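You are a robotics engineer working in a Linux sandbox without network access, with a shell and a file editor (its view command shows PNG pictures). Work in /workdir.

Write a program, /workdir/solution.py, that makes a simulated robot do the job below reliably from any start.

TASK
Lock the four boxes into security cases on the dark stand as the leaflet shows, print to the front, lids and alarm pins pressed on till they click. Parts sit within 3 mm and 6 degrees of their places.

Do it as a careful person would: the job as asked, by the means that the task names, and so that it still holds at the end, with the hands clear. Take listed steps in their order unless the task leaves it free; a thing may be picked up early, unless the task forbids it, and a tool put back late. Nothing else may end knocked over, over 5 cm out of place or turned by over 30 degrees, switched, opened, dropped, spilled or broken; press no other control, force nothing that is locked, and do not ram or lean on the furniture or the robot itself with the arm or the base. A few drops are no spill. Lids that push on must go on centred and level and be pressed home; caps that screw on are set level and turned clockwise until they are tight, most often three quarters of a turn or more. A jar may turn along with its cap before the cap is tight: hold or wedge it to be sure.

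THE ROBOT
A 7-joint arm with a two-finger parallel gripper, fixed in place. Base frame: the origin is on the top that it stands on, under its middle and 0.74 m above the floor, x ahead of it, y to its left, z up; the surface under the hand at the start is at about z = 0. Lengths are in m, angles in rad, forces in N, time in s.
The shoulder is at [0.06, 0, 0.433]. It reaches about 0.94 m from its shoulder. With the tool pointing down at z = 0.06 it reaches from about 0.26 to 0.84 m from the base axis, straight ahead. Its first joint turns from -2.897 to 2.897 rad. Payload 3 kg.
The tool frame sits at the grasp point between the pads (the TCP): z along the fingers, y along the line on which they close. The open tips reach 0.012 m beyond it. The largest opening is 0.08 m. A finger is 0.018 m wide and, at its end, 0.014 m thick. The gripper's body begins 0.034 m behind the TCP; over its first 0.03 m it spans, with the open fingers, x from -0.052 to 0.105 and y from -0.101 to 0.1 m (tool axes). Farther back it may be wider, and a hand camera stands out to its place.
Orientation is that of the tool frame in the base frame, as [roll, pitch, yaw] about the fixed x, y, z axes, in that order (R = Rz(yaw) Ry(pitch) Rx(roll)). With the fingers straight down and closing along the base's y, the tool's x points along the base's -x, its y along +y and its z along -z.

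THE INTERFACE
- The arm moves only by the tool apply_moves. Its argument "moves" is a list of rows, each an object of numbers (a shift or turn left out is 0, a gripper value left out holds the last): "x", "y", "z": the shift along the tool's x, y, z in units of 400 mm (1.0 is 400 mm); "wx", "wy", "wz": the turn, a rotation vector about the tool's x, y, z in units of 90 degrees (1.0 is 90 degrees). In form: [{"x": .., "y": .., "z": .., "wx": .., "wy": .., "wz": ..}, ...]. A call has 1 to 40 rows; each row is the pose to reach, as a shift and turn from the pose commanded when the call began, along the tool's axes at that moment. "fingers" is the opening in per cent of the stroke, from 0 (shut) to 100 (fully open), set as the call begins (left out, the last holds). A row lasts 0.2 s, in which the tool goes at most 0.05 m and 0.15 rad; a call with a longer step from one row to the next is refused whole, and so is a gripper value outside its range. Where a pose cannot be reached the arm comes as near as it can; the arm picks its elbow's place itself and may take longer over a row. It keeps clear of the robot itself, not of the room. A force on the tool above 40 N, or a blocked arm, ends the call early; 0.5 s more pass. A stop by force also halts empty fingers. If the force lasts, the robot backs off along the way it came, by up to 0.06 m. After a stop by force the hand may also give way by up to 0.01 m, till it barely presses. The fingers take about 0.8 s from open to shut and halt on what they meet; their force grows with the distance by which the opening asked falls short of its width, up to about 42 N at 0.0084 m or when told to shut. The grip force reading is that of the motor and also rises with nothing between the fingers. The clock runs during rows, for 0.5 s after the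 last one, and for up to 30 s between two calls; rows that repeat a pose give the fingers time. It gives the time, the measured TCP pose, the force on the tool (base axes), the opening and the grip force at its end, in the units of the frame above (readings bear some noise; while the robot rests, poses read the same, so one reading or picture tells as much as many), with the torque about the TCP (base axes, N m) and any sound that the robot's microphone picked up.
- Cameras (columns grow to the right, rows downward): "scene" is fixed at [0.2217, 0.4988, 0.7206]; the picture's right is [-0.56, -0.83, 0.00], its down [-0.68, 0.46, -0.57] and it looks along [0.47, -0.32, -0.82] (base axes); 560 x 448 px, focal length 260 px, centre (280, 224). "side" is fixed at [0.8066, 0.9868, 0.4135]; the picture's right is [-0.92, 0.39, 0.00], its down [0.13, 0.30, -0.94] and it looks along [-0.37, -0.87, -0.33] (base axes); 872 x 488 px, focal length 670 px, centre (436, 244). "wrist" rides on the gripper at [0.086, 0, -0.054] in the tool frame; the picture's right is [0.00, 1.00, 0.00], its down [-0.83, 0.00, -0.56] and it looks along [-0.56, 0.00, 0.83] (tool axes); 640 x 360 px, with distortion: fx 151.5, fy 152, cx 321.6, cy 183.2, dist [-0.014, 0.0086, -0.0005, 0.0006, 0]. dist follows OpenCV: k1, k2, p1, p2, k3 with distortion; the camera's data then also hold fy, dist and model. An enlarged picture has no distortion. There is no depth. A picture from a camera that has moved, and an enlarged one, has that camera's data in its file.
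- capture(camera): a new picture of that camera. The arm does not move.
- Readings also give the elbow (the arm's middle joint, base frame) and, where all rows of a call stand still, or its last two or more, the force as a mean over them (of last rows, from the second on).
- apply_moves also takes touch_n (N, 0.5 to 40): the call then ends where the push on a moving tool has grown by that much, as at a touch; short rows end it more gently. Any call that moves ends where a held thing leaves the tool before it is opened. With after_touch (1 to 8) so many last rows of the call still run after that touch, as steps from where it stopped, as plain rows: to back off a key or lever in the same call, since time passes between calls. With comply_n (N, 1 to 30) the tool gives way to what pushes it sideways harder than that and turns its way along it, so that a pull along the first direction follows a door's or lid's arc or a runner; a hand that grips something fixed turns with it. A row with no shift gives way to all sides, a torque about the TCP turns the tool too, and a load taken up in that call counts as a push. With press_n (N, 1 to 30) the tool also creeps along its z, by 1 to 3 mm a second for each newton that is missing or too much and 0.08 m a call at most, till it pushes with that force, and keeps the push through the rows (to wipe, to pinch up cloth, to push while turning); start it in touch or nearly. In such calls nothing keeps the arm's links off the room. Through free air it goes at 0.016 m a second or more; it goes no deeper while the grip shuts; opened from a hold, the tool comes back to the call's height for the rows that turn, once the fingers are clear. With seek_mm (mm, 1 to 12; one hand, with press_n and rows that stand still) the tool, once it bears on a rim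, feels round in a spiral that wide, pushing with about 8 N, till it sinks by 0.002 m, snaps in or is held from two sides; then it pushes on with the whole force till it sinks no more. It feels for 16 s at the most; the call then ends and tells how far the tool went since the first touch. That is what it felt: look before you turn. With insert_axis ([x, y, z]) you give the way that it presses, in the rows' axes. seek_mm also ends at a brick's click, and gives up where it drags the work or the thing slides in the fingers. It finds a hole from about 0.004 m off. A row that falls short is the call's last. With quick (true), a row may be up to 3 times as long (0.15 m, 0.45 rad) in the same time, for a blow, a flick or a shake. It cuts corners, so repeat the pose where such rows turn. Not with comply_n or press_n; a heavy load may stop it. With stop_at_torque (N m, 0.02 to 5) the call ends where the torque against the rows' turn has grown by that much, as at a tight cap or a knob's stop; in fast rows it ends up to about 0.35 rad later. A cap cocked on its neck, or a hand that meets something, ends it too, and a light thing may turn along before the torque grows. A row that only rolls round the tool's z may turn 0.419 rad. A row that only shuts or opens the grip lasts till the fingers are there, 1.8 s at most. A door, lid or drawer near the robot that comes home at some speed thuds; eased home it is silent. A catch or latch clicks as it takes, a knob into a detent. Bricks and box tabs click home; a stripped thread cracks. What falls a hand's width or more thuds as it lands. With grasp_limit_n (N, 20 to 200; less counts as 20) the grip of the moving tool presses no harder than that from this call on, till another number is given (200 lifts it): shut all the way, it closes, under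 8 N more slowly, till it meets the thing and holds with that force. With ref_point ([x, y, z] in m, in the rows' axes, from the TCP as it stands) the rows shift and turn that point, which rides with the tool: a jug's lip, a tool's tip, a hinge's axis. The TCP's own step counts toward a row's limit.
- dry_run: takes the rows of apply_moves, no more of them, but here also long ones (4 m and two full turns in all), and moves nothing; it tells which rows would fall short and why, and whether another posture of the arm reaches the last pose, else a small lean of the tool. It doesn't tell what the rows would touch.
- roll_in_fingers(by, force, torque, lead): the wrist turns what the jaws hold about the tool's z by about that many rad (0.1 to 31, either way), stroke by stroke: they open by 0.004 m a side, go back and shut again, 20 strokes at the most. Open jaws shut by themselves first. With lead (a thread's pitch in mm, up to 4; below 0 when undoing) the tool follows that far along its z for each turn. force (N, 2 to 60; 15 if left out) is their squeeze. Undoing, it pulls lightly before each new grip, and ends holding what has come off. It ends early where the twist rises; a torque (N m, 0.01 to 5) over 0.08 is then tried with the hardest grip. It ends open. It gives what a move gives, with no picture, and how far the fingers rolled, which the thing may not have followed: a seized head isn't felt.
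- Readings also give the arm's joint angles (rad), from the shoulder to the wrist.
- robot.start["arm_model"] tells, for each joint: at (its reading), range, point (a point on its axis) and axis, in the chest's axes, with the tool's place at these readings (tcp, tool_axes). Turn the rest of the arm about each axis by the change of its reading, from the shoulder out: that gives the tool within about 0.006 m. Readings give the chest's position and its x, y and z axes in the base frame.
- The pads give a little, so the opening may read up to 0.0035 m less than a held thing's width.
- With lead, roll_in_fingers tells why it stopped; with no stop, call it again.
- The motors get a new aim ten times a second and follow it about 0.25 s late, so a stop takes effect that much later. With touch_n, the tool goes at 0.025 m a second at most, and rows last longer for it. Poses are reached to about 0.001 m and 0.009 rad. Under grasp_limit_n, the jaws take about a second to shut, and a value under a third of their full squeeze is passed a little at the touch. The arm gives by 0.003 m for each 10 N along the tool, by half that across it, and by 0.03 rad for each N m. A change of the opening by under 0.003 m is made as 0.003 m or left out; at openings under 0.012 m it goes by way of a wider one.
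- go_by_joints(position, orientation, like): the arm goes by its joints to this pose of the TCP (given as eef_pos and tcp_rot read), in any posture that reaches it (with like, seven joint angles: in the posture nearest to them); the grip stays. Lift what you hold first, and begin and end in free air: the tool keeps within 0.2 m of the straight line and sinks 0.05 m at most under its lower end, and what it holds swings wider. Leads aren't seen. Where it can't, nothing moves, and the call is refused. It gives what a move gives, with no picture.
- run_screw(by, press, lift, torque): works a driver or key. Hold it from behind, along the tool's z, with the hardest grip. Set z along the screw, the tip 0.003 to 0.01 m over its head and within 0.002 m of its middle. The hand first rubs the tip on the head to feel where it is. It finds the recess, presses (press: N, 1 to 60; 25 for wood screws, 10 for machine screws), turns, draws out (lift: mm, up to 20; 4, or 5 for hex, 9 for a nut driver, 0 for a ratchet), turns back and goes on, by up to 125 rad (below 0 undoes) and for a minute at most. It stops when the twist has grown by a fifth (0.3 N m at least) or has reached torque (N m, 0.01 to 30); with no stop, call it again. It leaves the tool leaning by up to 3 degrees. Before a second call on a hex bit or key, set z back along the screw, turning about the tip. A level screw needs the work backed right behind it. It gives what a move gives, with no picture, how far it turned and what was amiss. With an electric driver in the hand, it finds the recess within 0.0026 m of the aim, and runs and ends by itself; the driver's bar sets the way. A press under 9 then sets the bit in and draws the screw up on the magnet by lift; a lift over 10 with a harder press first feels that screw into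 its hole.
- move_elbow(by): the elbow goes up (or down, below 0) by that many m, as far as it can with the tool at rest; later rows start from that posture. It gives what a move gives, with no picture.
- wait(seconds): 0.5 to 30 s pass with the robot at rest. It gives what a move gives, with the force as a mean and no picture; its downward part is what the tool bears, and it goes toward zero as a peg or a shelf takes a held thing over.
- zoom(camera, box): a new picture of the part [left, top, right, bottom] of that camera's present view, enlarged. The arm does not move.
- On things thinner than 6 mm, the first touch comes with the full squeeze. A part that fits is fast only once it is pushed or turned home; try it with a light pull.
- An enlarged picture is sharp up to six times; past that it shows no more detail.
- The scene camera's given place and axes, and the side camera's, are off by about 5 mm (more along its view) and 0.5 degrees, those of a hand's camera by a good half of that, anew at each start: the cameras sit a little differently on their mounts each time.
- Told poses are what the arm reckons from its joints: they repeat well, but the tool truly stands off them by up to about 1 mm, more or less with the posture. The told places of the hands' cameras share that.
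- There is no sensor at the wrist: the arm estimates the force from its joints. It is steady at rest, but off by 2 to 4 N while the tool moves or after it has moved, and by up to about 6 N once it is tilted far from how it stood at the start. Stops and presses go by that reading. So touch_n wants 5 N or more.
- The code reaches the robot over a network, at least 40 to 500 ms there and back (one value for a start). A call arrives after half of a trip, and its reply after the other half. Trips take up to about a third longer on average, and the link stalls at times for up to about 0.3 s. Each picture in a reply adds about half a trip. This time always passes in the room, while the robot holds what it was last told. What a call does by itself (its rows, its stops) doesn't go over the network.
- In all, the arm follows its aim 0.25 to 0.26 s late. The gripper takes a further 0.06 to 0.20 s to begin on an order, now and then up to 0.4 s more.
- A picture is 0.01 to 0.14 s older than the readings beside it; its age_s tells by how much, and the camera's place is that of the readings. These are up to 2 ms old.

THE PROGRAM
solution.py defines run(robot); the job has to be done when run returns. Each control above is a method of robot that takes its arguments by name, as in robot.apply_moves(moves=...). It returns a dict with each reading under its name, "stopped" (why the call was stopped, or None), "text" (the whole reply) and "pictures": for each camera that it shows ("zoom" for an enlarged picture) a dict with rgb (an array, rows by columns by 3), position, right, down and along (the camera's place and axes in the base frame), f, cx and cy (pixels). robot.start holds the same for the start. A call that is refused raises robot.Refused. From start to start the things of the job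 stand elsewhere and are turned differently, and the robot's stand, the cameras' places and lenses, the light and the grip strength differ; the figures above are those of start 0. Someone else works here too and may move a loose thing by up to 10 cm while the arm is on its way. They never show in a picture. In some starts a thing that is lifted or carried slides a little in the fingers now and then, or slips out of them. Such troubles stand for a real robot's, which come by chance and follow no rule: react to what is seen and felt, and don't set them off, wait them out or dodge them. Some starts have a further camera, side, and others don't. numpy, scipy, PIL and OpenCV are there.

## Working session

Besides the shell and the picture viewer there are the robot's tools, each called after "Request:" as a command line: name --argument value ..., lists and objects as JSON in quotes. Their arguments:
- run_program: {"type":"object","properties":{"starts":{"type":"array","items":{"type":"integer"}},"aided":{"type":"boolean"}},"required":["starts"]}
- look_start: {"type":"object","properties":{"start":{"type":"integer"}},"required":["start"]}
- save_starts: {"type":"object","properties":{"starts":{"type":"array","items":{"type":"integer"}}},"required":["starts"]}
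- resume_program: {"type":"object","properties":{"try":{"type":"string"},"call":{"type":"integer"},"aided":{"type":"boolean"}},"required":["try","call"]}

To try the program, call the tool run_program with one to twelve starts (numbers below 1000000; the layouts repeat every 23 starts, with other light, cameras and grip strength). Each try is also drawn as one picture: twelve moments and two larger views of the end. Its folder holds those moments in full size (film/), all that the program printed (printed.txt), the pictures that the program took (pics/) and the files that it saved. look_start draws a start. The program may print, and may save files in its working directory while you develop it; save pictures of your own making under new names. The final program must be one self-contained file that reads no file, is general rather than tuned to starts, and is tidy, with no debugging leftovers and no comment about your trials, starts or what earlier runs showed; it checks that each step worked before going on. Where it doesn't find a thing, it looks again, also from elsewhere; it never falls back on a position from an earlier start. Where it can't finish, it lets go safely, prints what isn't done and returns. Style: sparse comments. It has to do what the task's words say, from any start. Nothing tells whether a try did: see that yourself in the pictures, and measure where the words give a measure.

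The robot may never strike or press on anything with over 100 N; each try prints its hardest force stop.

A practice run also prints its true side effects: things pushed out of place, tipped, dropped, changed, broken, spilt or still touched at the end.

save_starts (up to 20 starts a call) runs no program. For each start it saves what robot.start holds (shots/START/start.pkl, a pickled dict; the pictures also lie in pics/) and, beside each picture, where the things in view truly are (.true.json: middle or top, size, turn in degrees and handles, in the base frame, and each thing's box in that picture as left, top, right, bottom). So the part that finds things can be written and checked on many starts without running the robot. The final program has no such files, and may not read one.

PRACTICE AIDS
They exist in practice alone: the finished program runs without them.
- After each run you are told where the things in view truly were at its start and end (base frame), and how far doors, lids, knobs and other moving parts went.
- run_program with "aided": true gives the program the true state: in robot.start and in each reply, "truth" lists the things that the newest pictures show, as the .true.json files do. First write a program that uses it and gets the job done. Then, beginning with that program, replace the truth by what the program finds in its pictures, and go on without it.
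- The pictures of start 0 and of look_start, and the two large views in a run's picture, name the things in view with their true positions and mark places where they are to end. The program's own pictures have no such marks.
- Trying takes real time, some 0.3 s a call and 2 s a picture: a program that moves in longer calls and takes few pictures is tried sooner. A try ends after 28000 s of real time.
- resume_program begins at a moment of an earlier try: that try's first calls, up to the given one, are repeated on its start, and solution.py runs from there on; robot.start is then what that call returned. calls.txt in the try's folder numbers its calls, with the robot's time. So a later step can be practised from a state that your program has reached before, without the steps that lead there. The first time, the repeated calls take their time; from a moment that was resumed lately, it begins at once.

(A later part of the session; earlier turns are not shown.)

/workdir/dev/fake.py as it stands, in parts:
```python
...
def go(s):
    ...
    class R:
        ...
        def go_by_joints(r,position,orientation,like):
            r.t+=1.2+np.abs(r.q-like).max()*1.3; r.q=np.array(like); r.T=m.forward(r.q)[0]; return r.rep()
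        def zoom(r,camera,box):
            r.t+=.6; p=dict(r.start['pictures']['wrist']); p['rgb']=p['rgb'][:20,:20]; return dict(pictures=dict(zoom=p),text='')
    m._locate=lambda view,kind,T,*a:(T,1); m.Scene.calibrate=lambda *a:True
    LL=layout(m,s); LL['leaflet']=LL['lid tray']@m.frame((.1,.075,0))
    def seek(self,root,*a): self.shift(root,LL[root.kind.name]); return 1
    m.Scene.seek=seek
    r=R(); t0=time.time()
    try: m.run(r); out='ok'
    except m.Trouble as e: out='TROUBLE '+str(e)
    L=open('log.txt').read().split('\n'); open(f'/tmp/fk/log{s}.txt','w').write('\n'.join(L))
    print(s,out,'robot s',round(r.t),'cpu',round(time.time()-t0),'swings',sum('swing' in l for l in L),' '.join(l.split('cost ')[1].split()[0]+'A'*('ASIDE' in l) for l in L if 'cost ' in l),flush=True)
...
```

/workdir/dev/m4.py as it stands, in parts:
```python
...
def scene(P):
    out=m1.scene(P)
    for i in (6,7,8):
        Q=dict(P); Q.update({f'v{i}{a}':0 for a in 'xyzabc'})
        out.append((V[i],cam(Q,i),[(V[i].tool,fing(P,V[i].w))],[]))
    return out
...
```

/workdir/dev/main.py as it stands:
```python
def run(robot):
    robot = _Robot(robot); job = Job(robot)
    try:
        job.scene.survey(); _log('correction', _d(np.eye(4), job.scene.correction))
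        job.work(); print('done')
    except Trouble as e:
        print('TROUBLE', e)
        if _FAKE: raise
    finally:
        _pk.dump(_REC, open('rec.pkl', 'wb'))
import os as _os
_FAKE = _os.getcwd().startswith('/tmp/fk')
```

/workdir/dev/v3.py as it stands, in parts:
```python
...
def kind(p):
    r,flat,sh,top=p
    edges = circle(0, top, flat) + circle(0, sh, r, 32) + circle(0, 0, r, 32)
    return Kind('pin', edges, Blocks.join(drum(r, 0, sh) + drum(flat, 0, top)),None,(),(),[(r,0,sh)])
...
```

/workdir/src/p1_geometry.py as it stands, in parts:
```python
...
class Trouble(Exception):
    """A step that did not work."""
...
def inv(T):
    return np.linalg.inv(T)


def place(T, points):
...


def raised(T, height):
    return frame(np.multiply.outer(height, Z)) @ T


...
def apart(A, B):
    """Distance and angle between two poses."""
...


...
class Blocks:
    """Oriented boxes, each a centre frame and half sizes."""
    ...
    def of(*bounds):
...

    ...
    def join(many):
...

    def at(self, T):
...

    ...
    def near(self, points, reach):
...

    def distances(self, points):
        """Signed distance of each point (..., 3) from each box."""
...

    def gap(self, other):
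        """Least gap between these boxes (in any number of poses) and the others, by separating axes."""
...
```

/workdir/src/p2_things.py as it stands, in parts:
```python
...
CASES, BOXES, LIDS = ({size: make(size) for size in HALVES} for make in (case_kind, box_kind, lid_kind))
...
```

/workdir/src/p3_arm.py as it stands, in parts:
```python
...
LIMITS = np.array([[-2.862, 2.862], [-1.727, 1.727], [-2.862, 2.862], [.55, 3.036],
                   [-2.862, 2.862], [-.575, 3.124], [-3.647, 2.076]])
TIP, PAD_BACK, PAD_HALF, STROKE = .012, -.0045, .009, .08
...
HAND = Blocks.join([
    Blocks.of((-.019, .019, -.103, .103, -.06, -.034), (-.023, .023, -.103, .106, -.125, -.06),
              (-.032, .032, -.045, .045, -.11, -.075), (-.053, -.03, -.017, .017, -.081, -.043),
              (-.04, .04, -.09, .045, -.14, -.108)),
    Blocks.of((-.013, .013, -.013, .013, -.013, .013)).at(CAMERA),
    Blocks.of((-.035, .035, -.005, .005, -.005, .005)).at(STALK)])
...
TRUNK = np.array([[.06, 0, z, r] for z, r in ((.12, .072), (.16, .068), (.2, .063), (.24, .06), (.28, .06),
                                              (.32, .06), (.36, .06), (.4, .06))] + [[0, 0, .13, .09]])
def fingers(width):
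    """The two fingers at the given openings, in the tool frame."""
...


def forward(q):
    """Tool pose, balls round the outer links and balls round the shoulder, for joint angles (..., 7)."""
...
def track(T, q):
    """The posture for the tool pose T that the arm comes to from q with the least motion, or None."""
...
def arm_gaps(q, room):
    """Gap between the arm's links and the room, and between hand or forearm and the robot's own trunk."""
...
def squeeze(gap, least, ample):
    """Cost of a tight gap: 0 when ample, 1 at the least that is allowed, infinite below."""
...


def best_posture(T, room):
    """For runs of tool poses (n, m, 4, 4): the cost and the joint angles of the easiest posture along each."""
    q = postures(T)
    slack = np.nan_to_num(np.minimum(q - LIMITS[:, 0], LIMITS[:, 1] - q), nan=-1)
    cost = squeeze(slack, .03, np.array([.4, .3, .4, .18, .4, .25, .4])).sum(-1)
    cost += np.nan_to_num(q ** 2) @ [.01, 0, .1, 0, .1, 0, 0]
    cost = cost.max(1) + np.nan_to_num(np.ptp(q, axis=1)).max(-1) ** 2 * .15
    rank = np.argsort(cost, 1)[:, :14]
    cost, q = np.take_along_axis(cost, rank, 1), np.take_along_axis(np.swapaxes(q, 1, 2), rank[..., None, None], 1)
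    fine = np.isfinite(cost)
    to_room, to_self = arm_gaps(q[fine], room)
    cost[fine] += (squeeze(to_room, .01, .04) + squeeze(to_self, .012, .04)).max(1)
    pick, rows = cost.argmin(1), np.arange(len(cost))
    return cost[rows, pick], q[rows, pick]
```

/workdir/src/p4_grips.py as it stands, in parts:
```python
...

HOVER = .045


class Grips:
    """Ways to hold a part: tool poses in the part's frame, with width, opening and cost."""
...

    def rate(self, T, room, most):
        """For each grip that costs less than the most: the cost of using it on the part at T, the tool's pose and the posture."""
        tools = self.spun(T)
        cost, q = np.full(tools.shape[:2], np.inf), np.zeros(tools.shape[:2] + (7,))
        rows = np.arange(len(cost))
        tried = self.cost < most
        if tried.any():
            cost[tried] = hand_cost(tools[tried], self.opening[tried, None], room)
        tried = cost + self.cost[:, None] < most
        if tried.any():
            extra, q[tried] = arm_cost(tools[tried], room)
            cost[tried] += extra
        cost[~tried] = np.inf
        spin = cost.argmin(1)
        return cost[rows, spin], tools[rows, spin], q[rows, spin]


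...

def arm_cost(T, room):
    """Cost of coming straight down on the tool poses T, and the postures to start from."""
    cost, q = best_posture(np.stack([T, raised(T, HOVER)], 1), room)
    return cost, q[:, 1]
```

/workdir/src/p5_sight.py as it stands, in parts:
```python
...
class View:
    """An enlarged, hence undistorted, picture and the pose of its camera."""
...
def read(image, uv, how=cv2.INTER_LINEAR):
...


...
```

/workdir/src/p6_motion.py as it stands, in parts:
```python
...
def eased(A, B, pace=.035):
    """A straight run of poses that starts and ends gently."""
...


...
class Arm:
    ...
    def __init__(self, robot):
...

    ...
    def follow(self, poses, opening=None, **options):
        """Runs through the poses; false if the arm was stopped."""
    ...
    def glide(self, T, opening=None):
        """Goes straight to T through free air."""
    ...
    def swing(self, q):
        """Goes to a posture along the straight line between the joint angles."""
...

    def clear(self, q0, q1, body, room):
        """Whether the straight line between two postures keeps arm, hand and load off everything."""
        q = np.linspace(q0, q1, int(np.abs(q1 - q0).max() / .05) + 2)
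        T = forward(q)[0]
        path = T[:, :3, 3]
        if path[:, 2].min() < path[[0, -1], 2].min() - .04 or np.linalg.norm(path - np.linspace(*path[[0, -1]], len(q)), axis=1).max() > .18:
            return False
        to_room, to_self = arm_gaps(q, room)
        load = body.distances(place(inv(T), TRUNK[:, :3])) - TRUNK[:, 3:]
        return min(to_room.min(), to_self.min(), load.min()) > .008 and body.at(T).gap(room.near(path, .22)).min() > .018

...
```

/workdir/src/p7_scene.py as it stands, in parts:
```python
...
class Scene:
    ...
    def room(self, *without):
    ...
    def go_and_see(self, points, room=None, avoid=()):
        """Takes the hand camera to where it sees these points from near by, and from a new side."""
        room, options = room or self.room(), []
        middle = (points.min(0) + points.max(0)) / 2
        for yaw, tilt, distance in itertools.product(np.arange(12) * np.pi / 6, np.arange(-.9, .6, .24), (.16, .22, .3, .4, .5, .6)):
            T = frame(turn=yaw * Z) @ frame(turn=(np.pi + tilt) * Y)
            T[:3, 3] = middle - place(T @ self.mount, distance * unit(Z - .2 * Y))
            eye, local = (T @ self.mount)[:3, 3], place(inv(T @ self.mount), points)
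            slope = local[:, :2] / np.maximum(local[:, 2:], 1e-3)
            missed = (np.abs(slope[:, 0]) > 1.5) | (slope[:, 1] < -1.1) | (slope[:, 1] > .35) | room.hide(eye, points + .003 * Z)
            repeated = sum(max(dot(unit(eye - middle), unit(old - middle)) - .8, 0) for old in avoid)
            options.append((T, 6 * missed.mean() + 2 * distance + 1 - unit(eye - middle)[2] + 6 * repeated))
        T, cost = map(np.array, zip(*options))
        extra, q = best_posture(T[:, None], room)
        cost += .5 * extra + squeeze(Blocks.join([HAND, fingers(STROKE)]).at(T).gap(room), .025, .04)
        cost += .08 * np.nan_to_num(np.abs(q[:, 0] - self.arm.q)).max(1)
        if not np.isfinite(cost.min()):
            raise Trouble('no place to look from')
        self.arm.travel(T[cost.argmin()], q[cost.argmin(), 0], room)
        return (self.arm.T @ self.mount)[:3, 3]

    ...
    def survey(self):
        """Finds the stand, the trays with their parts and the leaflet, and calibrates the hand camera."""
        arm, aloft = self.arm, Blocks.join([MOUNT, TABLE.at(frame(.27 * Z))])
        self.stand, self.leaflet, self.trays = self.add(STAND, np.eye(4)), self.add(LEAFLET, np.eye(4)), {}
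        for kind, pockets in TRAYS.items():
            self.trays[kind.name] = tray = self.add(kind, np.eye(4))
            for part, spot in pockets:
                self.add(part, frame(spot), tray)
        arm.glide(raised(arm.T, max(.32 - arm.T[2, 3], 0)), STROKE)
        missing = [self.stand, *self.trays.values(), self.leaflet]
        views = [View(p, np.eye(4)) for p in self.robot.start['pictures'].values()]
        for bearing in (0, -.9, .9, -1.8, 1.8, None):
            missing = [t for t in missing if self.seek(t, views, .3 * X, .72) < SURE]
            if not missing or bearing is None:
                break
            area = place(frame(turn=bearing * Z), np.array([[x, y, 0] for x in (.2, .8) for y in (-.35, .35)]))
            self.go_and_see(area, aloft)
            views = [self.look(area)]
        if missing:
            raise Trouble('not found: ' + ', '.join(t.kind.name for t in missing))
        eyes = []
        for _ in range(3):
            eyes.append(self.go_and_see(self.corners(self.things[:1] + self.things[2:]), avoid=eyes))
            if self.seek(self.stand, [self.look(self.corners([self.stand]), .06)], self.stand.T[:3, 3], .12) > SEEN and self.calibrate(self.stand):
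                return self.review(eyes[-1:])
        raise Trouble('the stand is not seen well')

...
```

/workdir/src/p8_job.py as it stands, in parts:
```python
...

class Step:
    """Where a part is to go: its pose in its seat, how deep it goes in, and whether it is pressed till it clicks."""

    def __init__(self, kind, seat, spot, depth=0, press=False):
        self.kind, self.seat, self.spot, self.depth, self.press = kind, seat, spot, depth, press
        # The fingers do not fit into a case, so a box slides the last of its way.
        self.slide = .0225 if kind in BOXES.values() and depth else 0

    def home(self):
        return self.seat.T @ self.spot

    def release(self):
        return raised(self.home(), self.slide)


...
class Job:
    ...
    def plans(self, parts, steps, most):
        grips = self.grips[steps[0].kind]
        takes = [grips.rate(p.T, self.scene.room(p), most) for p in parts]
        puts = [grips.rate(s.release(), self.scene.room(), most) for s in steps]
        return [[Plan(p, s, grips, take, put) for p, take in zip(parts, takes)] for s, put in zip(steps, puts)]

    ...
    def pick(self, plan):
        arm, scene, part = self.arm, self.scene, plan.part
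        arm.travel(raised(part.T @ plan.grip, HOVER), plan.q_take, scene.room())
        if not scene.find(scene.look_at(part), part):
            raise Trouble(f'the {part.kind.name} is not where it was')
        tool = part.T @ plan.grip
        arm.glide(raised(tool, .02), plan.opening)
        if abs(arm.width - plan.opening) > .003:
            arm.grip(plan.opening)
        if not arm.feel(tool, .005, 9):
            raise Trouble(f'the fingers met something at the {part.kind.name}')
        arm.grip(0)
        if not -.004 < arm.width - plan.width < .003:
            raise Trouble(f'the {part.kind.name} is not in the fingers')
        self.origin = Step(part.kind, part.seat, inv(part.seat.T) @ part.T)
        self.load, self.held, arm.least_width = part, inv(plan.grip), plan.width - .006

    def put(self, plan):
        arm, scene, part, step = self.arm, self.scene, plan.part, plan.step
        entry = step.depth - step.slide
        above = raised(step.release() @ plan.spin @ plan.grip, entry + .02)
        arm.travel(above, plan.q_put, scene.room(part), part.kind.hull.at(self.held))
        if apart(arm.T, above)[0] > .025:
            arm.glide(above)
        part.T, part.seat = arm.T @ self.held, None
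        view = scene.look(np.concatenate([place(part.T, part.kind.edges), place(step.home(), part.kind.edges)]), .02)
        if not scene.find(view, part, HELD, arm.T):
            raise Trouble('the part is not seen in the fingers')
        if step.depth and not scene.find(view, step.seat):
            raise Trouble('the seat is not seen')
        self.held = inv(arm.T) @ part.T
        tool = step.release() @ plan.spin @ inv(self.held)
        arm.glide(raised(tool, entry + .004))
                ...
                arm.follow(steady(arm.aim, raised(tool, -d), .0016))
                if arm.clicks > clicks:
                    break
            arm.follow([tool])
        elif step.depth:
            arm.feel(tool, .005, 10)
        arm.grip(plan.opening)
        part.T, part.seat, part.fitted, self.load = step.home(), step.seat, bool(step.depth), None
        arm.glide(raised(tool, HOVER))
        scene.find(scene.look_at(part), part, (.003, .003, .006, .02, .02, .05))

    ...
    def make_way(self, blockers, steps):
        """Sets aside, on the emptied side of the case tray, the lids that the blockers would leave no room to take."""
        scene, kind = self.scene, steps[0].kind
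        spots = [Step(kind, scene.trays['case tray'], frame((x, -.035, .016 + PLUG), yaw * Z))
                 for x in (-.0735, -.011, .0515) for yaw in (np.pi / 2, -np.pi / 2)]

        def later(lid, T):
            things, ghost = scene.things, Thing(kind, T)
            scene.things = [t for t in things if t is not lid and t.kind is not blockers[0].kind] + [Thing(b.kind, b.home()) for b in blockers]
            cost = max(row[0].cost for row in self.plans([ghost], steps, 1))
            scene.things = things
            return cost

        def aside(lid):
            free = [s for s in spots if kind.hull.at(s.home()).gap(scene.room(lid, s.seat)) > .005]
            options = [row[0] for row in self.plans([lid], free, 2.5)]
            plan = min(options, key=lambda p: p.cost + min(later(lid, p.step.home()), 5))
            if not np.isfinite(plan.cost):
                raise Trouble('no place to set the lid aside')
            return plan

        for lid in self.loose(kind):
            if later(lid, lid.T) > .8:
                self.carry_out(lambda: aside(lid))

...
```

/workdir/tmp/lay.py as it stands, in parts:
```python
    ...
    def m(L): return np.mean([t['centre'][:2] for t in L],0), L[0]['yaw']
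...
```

```bash
cd /workdir && for s in 0 13 1 9; do echo == $s; grep -n -B9 -m1 -E 'PRINT' /tmp/fk/log$s.txt | cut -c1-150; done
```

```text
== 0
266-  #216 t307 n3 z169.0   [-0.  0. -0.  0. -0.  0.] F [0. 0. 0.] w80.0
267-  see[45] tall lid 1.00 [ 0. -0.  0.  0.  0.  0.] f152 [446.6 130.9 110. ] -148.0
268-pick pin cost 0.53 tcp [-0.  0. 16.] x [-0.74  0.62 -0.24]
269-  #218 t312 swing [212. -43. 158.] [-0.9  0.4  1.   2.9  2.3 -0.4  0.8] dq 0.0 w80.0
270-  see[46] pin 1.00 [-0.  0.  0.  0.  0. -0.] f152 [212.  -42.5  37. ] -135.0
271-  #220 t314 n5 z72.8 o31  [ 0.  0.  0. -0.  0. -0.] F [0. 0. 0.] w30.8
272-  #221 t316 n5 z52.8   [ 0. -0.  0.  0. -0.  0.] F [0. 0. 0.] w30.8 9
273-  #222 t317 n1 z52.8 o0  [ 0. -0.  0.  0. -0.  0.] F [0. 0. 0.] w18.8
274-put 
275:PRINT no clear way for the arm
== 13
303-  #248 t366 n3 z153.4   [ 0. -0.  0.  0. -0.  0.] F [0. 0. 0.] w30.8
304-  see[51] pin 1.00 [-0. -0.  0.  0.  0. -0.] f152 [433.7 190.7  92. ] -134.0
305-pick pin cost 0.54 tcp [ 0.  0. 16.] x [-0.74  0.62 -0.24]
306-  #250 t372 swing [212. -42. 218.] [-1.4  0.2  1.4  2.8  2.7 -0.6  0.3] dq 0.0 w30.8
307-  see[52] pin 1.00 [ 0.  0.  0.  0.  0. -0.] f152 [212.1 -42.4  37. ] -135.0
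308-  #252 t375 n8 z72.8 o31  [ 0.  0.  0.  0. -0. -0.] F [0. 0. 0.] w30.8
309-  #253 t377 n5 z52.8   [ 0.  0.  0.  0. -0.  0.] F [0. 0. 0.] w30.8 9
310-  #254 t378 n1 z52.8 o0  [ 0.  0.  0.  0. -0.  0.] F [0. 0. 0.] w18.8
311-put 
312:PRINT no clear way for the arm
== 1
288-  #235 t340 n2 z192.0   [ 0.  0.  0. -0. -0.  0.] F [0. 0. 0.] w80.0
289-  #236 t343 swing [ 218. -177.  138.] [ 0.3  0.2 -0.9  3.   0.5  0.3 -0.5] dq 0.0 w80.0
290-  see[49] pin 1.00 [0. 0. 0. 0. 0. 0.] f152 [ 217.8 -177.4   37. ] -178.0
291-  #238 t345 n4 z72.8 o31  [ 0. -0. -0. -0. -0.  0.] F [0. 0. 0.] w30.8
292-  #239 t347 n5 z52.8   [ 0. -0. -0. -0. -0.  0.] F [0. 0. 0.] w30.8 9
293-  #240 t348 n1 z52.8 o0  [ 0. -0. -0. -0. -0.  0.] F [0. 0. 0.] w18.8
294-put 
295-  #241 t349 n5 z135.8   [ 0. -0.  0. -0. -0.  0.] F [0. 0. 0.] w18.8
296-  #242 t350 n2 z158.8   [  0.   -0.  -11.5  -0.   -0.    0. ] F [0. 0. 0.] w18.8
297:PRINT the arm fell short of its aim
== 9
151-  #118 t183 n7 z217.0   [ 0. -0. -0. -0. -0.  0.] F [0. 0. 0.] w31.0
152-  #119 t189 swing [255. -87. 220.] [-0.2 -0.  -0.4  2.8 -2.9 -0.4  1.6] dq 0.0 w31.0
153-  see[29] tall box 1.00 [0. 0. 0. 0. 0. 0.] f152 [255.2 -87.  130. ] -143.0
154-  see[29] tall case 1.00 [ 0.  0.  0.  0.  0. -0.] f152 [255.1 -87.    8. ] -143.0
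155-  #121 t191 n2 z204.0   [ 0.  0.  0.  0. -0. -0.] F [0. 0. 0.] w31.0
156-  #122 t193 n5 z196.0   [ 0.  0.  0.  0. -0. -0.] F [0. 0. 0.] w31.0 8
157-  #123 t197 n15 z124.5   [ 0.  0. -0.  0. -0. -0.] F [0. 0. 0.] w31.0 10
158-  #124 t198 n1 z124.5 o43  [ 0.  0. -0.  0. -0. -0.] F [0. 0. 0.] w43.0
159-  #125 t199 n3 z169.5   [  0.    0.  -11.7   0.   -0.   -0. ] F [0. 0. 0.] w43.0
160:PRINT the arm fell short of its aim
```

```bash
cd /workdir && python3 - <<'EOF'
s=open('src/p4_grips.py').read()
s=s.replace('''    def rate(self, T, room, most):
        """For each grip that costs less than the most: the cost of using it on the part at T, the tool's pose and the posture."""''',
'''    def rate(self, T, rise, room, most):
        """For each grip that costs under the most: its cost on the part at T, the tool's pose and the posture."""''')
s=s.replace("extra, q[tried] = arm_cost(tools[tried], room)\n            cost[tried] += extra","extra, run = best_posture(raised(tools[tried][:, None], np.array([0, rise])), room)\n            cost[tried], q[tried] = cost[tried] + extra, run[:, 0]")
s=s[:s.index("\n\ndef arm_cost")]
s=s.replace("HOVER = .045\n\n\n","")
open('src/p4_grips.py','w').write(s)

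s=open('src/p3_arm.py').read()
s=s.replace("cost = squeeze(slack, .03, np.array([.4, .3, .4, .18, .4, .25, .4])).sum(-1)","cost = 1.5 * squeeze(slack, .03, np.array([.4, .3, .4, .2, .5, .35, .4])).sum(-1)")
open('src/p3_arm.py','w').write(s)

s=open('src/p6_motion.py').read()
old=s[s.index("    def clear("):]
new='''    def clear(self, q0, q1, body, room, margin):
        """Whether the straight line between two postures keeps arm, hand and load off everything."""
        q = np.linspace(q0, q1, int(np.abs(q1 - q0).max() / .04) + 2)
        T = forward(q)[0]
        path = T[:, :3, 3]
        bow = np.linalg.norm(path - np.linspace(path[0], path[-1], len(q)), axis=1).max()
        if bow > .18 or path[:, 2].min() < min(path[0, 2], path[-1, 2]) - .04:
            return False
        to_room, to_self = arm_gaps(q, room)
        load = body.distances(place(inv(T), TRUNK[:, :3])) - TRUNK[:, 3:]
        return (min(to_room.min(), to_self.min(), load.min()) > margin / 2
                and body.at(T).gap(room.near(path, .22)).min() > margin)

    def column(self, T, q, least, body, room, margin):
        """The postures straight above T, with their heights, from which the arm may swing."""
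        found = []
        for height in np.r_[np.arange(0, least, .02), least + np.arange(0, .24, .015)]:
            q = track(raised(T, height), q)
            if q is None or height and min(arm_gaps(q, room)) < .004:
                break
            if height >= least and self.clear(q, q, body, room, margin):
                found.append((height, q))
        return found

    def route(self, T, q, least, body, room):
        """How far to rise, and the postures to swing through from there, to come to a place above T."""
        def cost(pair):
            (rise, _), (drop, _) = pair
            return max(self.T[2, 3] + rise, T[2, 3] + drop) + .3 * (rise + drop) + .02 * (rise > 0)

        scatter = np.random.default_rng(0).normal(size=(500, 7)) * np.linspace(.15, .8, 500)[:, None]
        for margin in (.018, .009):
            pairs = sorted(itertools.product(self.column(forward(self.q)[0], self.q, 0, body, room, margin),
                                             self.column(T, q, least, body, room, margin)), key=cost)
            for (rise, q0), (_, q1) in pairs:
                if self.clear(q0, q1, body, room, margin):
                    return rise, [q1]
            for ((rise, q0), (_, q1)), offset in zip(itertools.cycle(pairs[::3]), scatter):
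                via = ((q0 + q1) / 2 + offset).clip(LIMITS[:, 0] + .1, LIMITS[:, 1] - .1)
                if all(self.clear(end, via, body, room, margin) for end in (via, q0, q1)):
                    return rise, [via, q1]
        raise Trouble('no clear way for the arm')

    def rise(self, height):
        """Goes straight up by that much, or as far as the arm can."""
        q = self.q
        steps = [h for h in np.linspace(0, height, 6)[1:] if q is not None and (q := track(raised(self.aim, h), q)) is not None]
        if steps and not self.follow(eased(self.aim, raised(self.aim, steps[-1]))):
            raise Trouble('the arm was stopped on its way up')
        if apart(self.aim, self.T)[0] > .004:
            self.aim = self.T

    def travel(self, T, q, least, room, load=Blocks.of()):
        """Goes over everything in the room to a place at least so high above T, where the posture would be q."""
        body = Blocks.join([HAND, fingers(self.width), load])
        for _ in range(4):
            rise, stops = self.route(T, q, least, body, room)
            if not rise:
                for stop in stops:
                    self.swing(stop)
                return
            self.rise(rise + .003)
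        raise Trouble('the arm does not get clear')
'''
s=s.replace(old,new)
open('src/p6_motion.py','w').write(s)

s=open('src/p7_scene.py').read()
s=s.replace("self.arm.travel(T[cost.argmin()], q[cost.argmin(), 0], room)","self.arm.travel(T[cost.argmin()], q[cost.argmin(), 0], 0, room)")
s=s.replace("arm.glide(raised(arm.T, max(.32 - arm.T[2, 3], 0)), STROKE)","arm.rise(max(.32 - arm.T[2, 3], .001))")
open('src/p7_scene.py','w').write(s)

s=open('src/p8_job.py').read()
s=s.replace("class Step:","HOVER, LIFT = .04, .07\n\n\nclass Step:")
s=s.replace("grips.rate(p.T, self.scene.room(p), most)","grips.rate(p.T, LIFT, self.scene.room(p), most)").replace("grips.rate(s.release(), self.scene.room(), most)","grips.rate(s.release(), max(s.entry + .025, HOVER), self.scene.room(), most)")
s=s.replace("        self.slide = .0225 if kind in BOXES.values() and depth else 0\n","        self.slide = .0225 if kind in BOXES.values() and depth else 0\n        self.entry = depth - self.slide\n")
s=s.replace("arm.travel(raised(part.T @ plan.grip, HOVER), plan.q_take, scene.room())\n","""arm.travel(part.T @ plan.grip, plan.q_take, HOVER, scene.room())
        if apart(arm.T, part.T @ plan.grip)[0] > HOVER + .05:
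            arm.glide(raised(part.T @ plan.grip, HOVER + .02), plan.opening)
""")
s=s.replace("""        entry = step.depth - step.slide
        above = raised(step.release() @ plan.spin @ plan.grip, entry + .02)
        arm.travel(above, plan.q_put, scene.room(part), part.kind.hull.at(self.held))
        if apart(arm.T, above)[0] > .025:
            arm.glide(above)
""","""        entry, tool = step.entry, step.release() @ plan.spin @ plan.grip
        arm.travel(tool, plan.q_put, entry + .02, scene.room(part), part.kind.hull.at(self.held))
        if apart(arm.T, tool)[0] > entry + .045:
            arm.glide(raised(tool, entry + .025))
""")
s=s.replace("arm.glide(raised(tool, HOVER))\n        scene.find","arm.rise(HOVER)\n        scene.find")
s=s.replace("for x in (-.0735, -.011, .0515) for yaw","for x in (.1, .04, -.02, -.08) for yaw")
s=s.replace("""            options = [row[0] for row in self.plans([lid], free, 2.5)]
            plan = min(options, key=lambda p: p.cost + min(later(lid, p.step.home()), 5))
            if not np.isfinite(plan.cost):
                raise Trouble('no place to set the lid aside')
            return plan
""","""            for most in (.6, np.inf):
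                for plan in sorted((row[0] for row in self.plans([lid], free, most)), key=lambda p: p.cost):
                    if plan.cost < most and later(lid, plan.step.home(), most) < most:
                        return plan
            raise Trouble('no place to set the lid aside')
""")
s=s.replace("def later(lid, T):","def later(lid, T, most):").replace("self.plans([ghost], steps, 1))","self.plans([ghost], steps, most))").replace("if later(lid, lid.T) > .8:","if later(lid, lid.T, .8) > .8:")
open('src/p8_job.py','w').write(s)
s=open('dev/fake.py').read()
s=s.replace("    r=R(); t0","    m.View.__init__.__globals__['edge_field']=lambda im:(im[...,:2],1)\n    r=R(); t0")
open('dev/fake.py','w').write(s)
EOF
dev/build.sh dev dev/main.py; cat > dev/fakes.sh <<'EOF'
#!/bin/bash
export OMP_NUM_THREADS=1 OPENBLAS_NUM_THREADS=1
cd /workdir; echo "$@" | tr ' ' '\n' | xargs -P2 -n1 python3 dev/fake.py 2>&1 | grep -v '^done\|^TROUBLE'
EOF
chmod +x dev/fakes.sh; dev/fakes.sh 0 9 1 13 7 18
```

```text
1189 solution.py
   unreachable row [ 0.255 -0.087  0.136]
the arm fell short of its aim
9 TROUBLE the arm fell short of its aim robot s 138 cpu 29 swings 14 0.94 1.64 0.02A 0.16A 0.19 0.64
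0 ok robot s 445 cpu 54 swings 35 1.33 0.94 0.02A 0.08 0.01 0.29 0.06 0.60 0.21 0.18 0.02 0.64 0.64 0.65 0.21 0.60 0.39
1 ok robot s 456 cpu 53 swings 37 1.10 0.93 0.02A 0.07A 0.01 0.01 0.24 0.21 0.59 0.34 0.01 0.01 0.65 0.65 0.52 0.50 0.63 0.66
7 ok robot s 458 cpu 67 swings 37 1.80 1.13 0.08A 1.60A 0.64 0.03 0.22 0.04 0.96 0.13 0.05 1.60 0.66 0.66 0.74 0.11 0.44 0.28
the arm does not get clear
the arm does not get clear
the arm does not get clear
13 TROUBLE gave up robot s 470 cpu 109 swings 39 0.93 1.10 0.02A 0.14A 0.01 0.01 0.38 0.24 0.38 0.66 0.01 0.02 0.64 0.64 0.57 0.68 0.88 0.60 0.60 0.60
the arm does not get clear
the arm does not get clear
the arm does not get clear
18 TROUBLE gave up robot s 441 cpu 105 swings 37 0.93 1.10 0.02A 0.01 0.01 0.22 0.38 0.38 0.66 0.02 0.39 0.64 0.64 0.49 0.66 0.88 0.60 0.60 0.60
```

```bash
cd /workdir; ls; wc -l src/*.py dev/*
```

```text
dev
pics
runs
shots
solution.py
src
start0
tmp
  125 src/p1_geometry.py
  137 src/p2_things.py
  127 src/p3_arm.py
   62 src/p4_grips.py
  169 src/p5_sight.py
  140 src/p6_motion.py
  172 src/p7_scene.py
  181 src/p8_job.py
   57 dev/P1.pkl
   21 dev/aided.py
    5 dev/build.sh
   42 dev/fake.py
    3 dev/fakes.sh
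   97 dev/geo.py
   64 dev/harness.py
   13 dev/lay.py
   19 dev/lidtest.py
   36 dev/m1.py
   45 dev/m2.py
   17 dev/m3.py
   29 dev/m4.py
   20 dev/m5.py
   12 dev/main.py
    7 dev/pics.py
   46 dev/plan_test.py
   13 dev/s1.py
   17 dev/s2.py
   16 dev/show.py
   25 dev/v1.py
   33 dev/v2.py
   28 dev/v3.py
    9 dev/view.py
 1787 total
```

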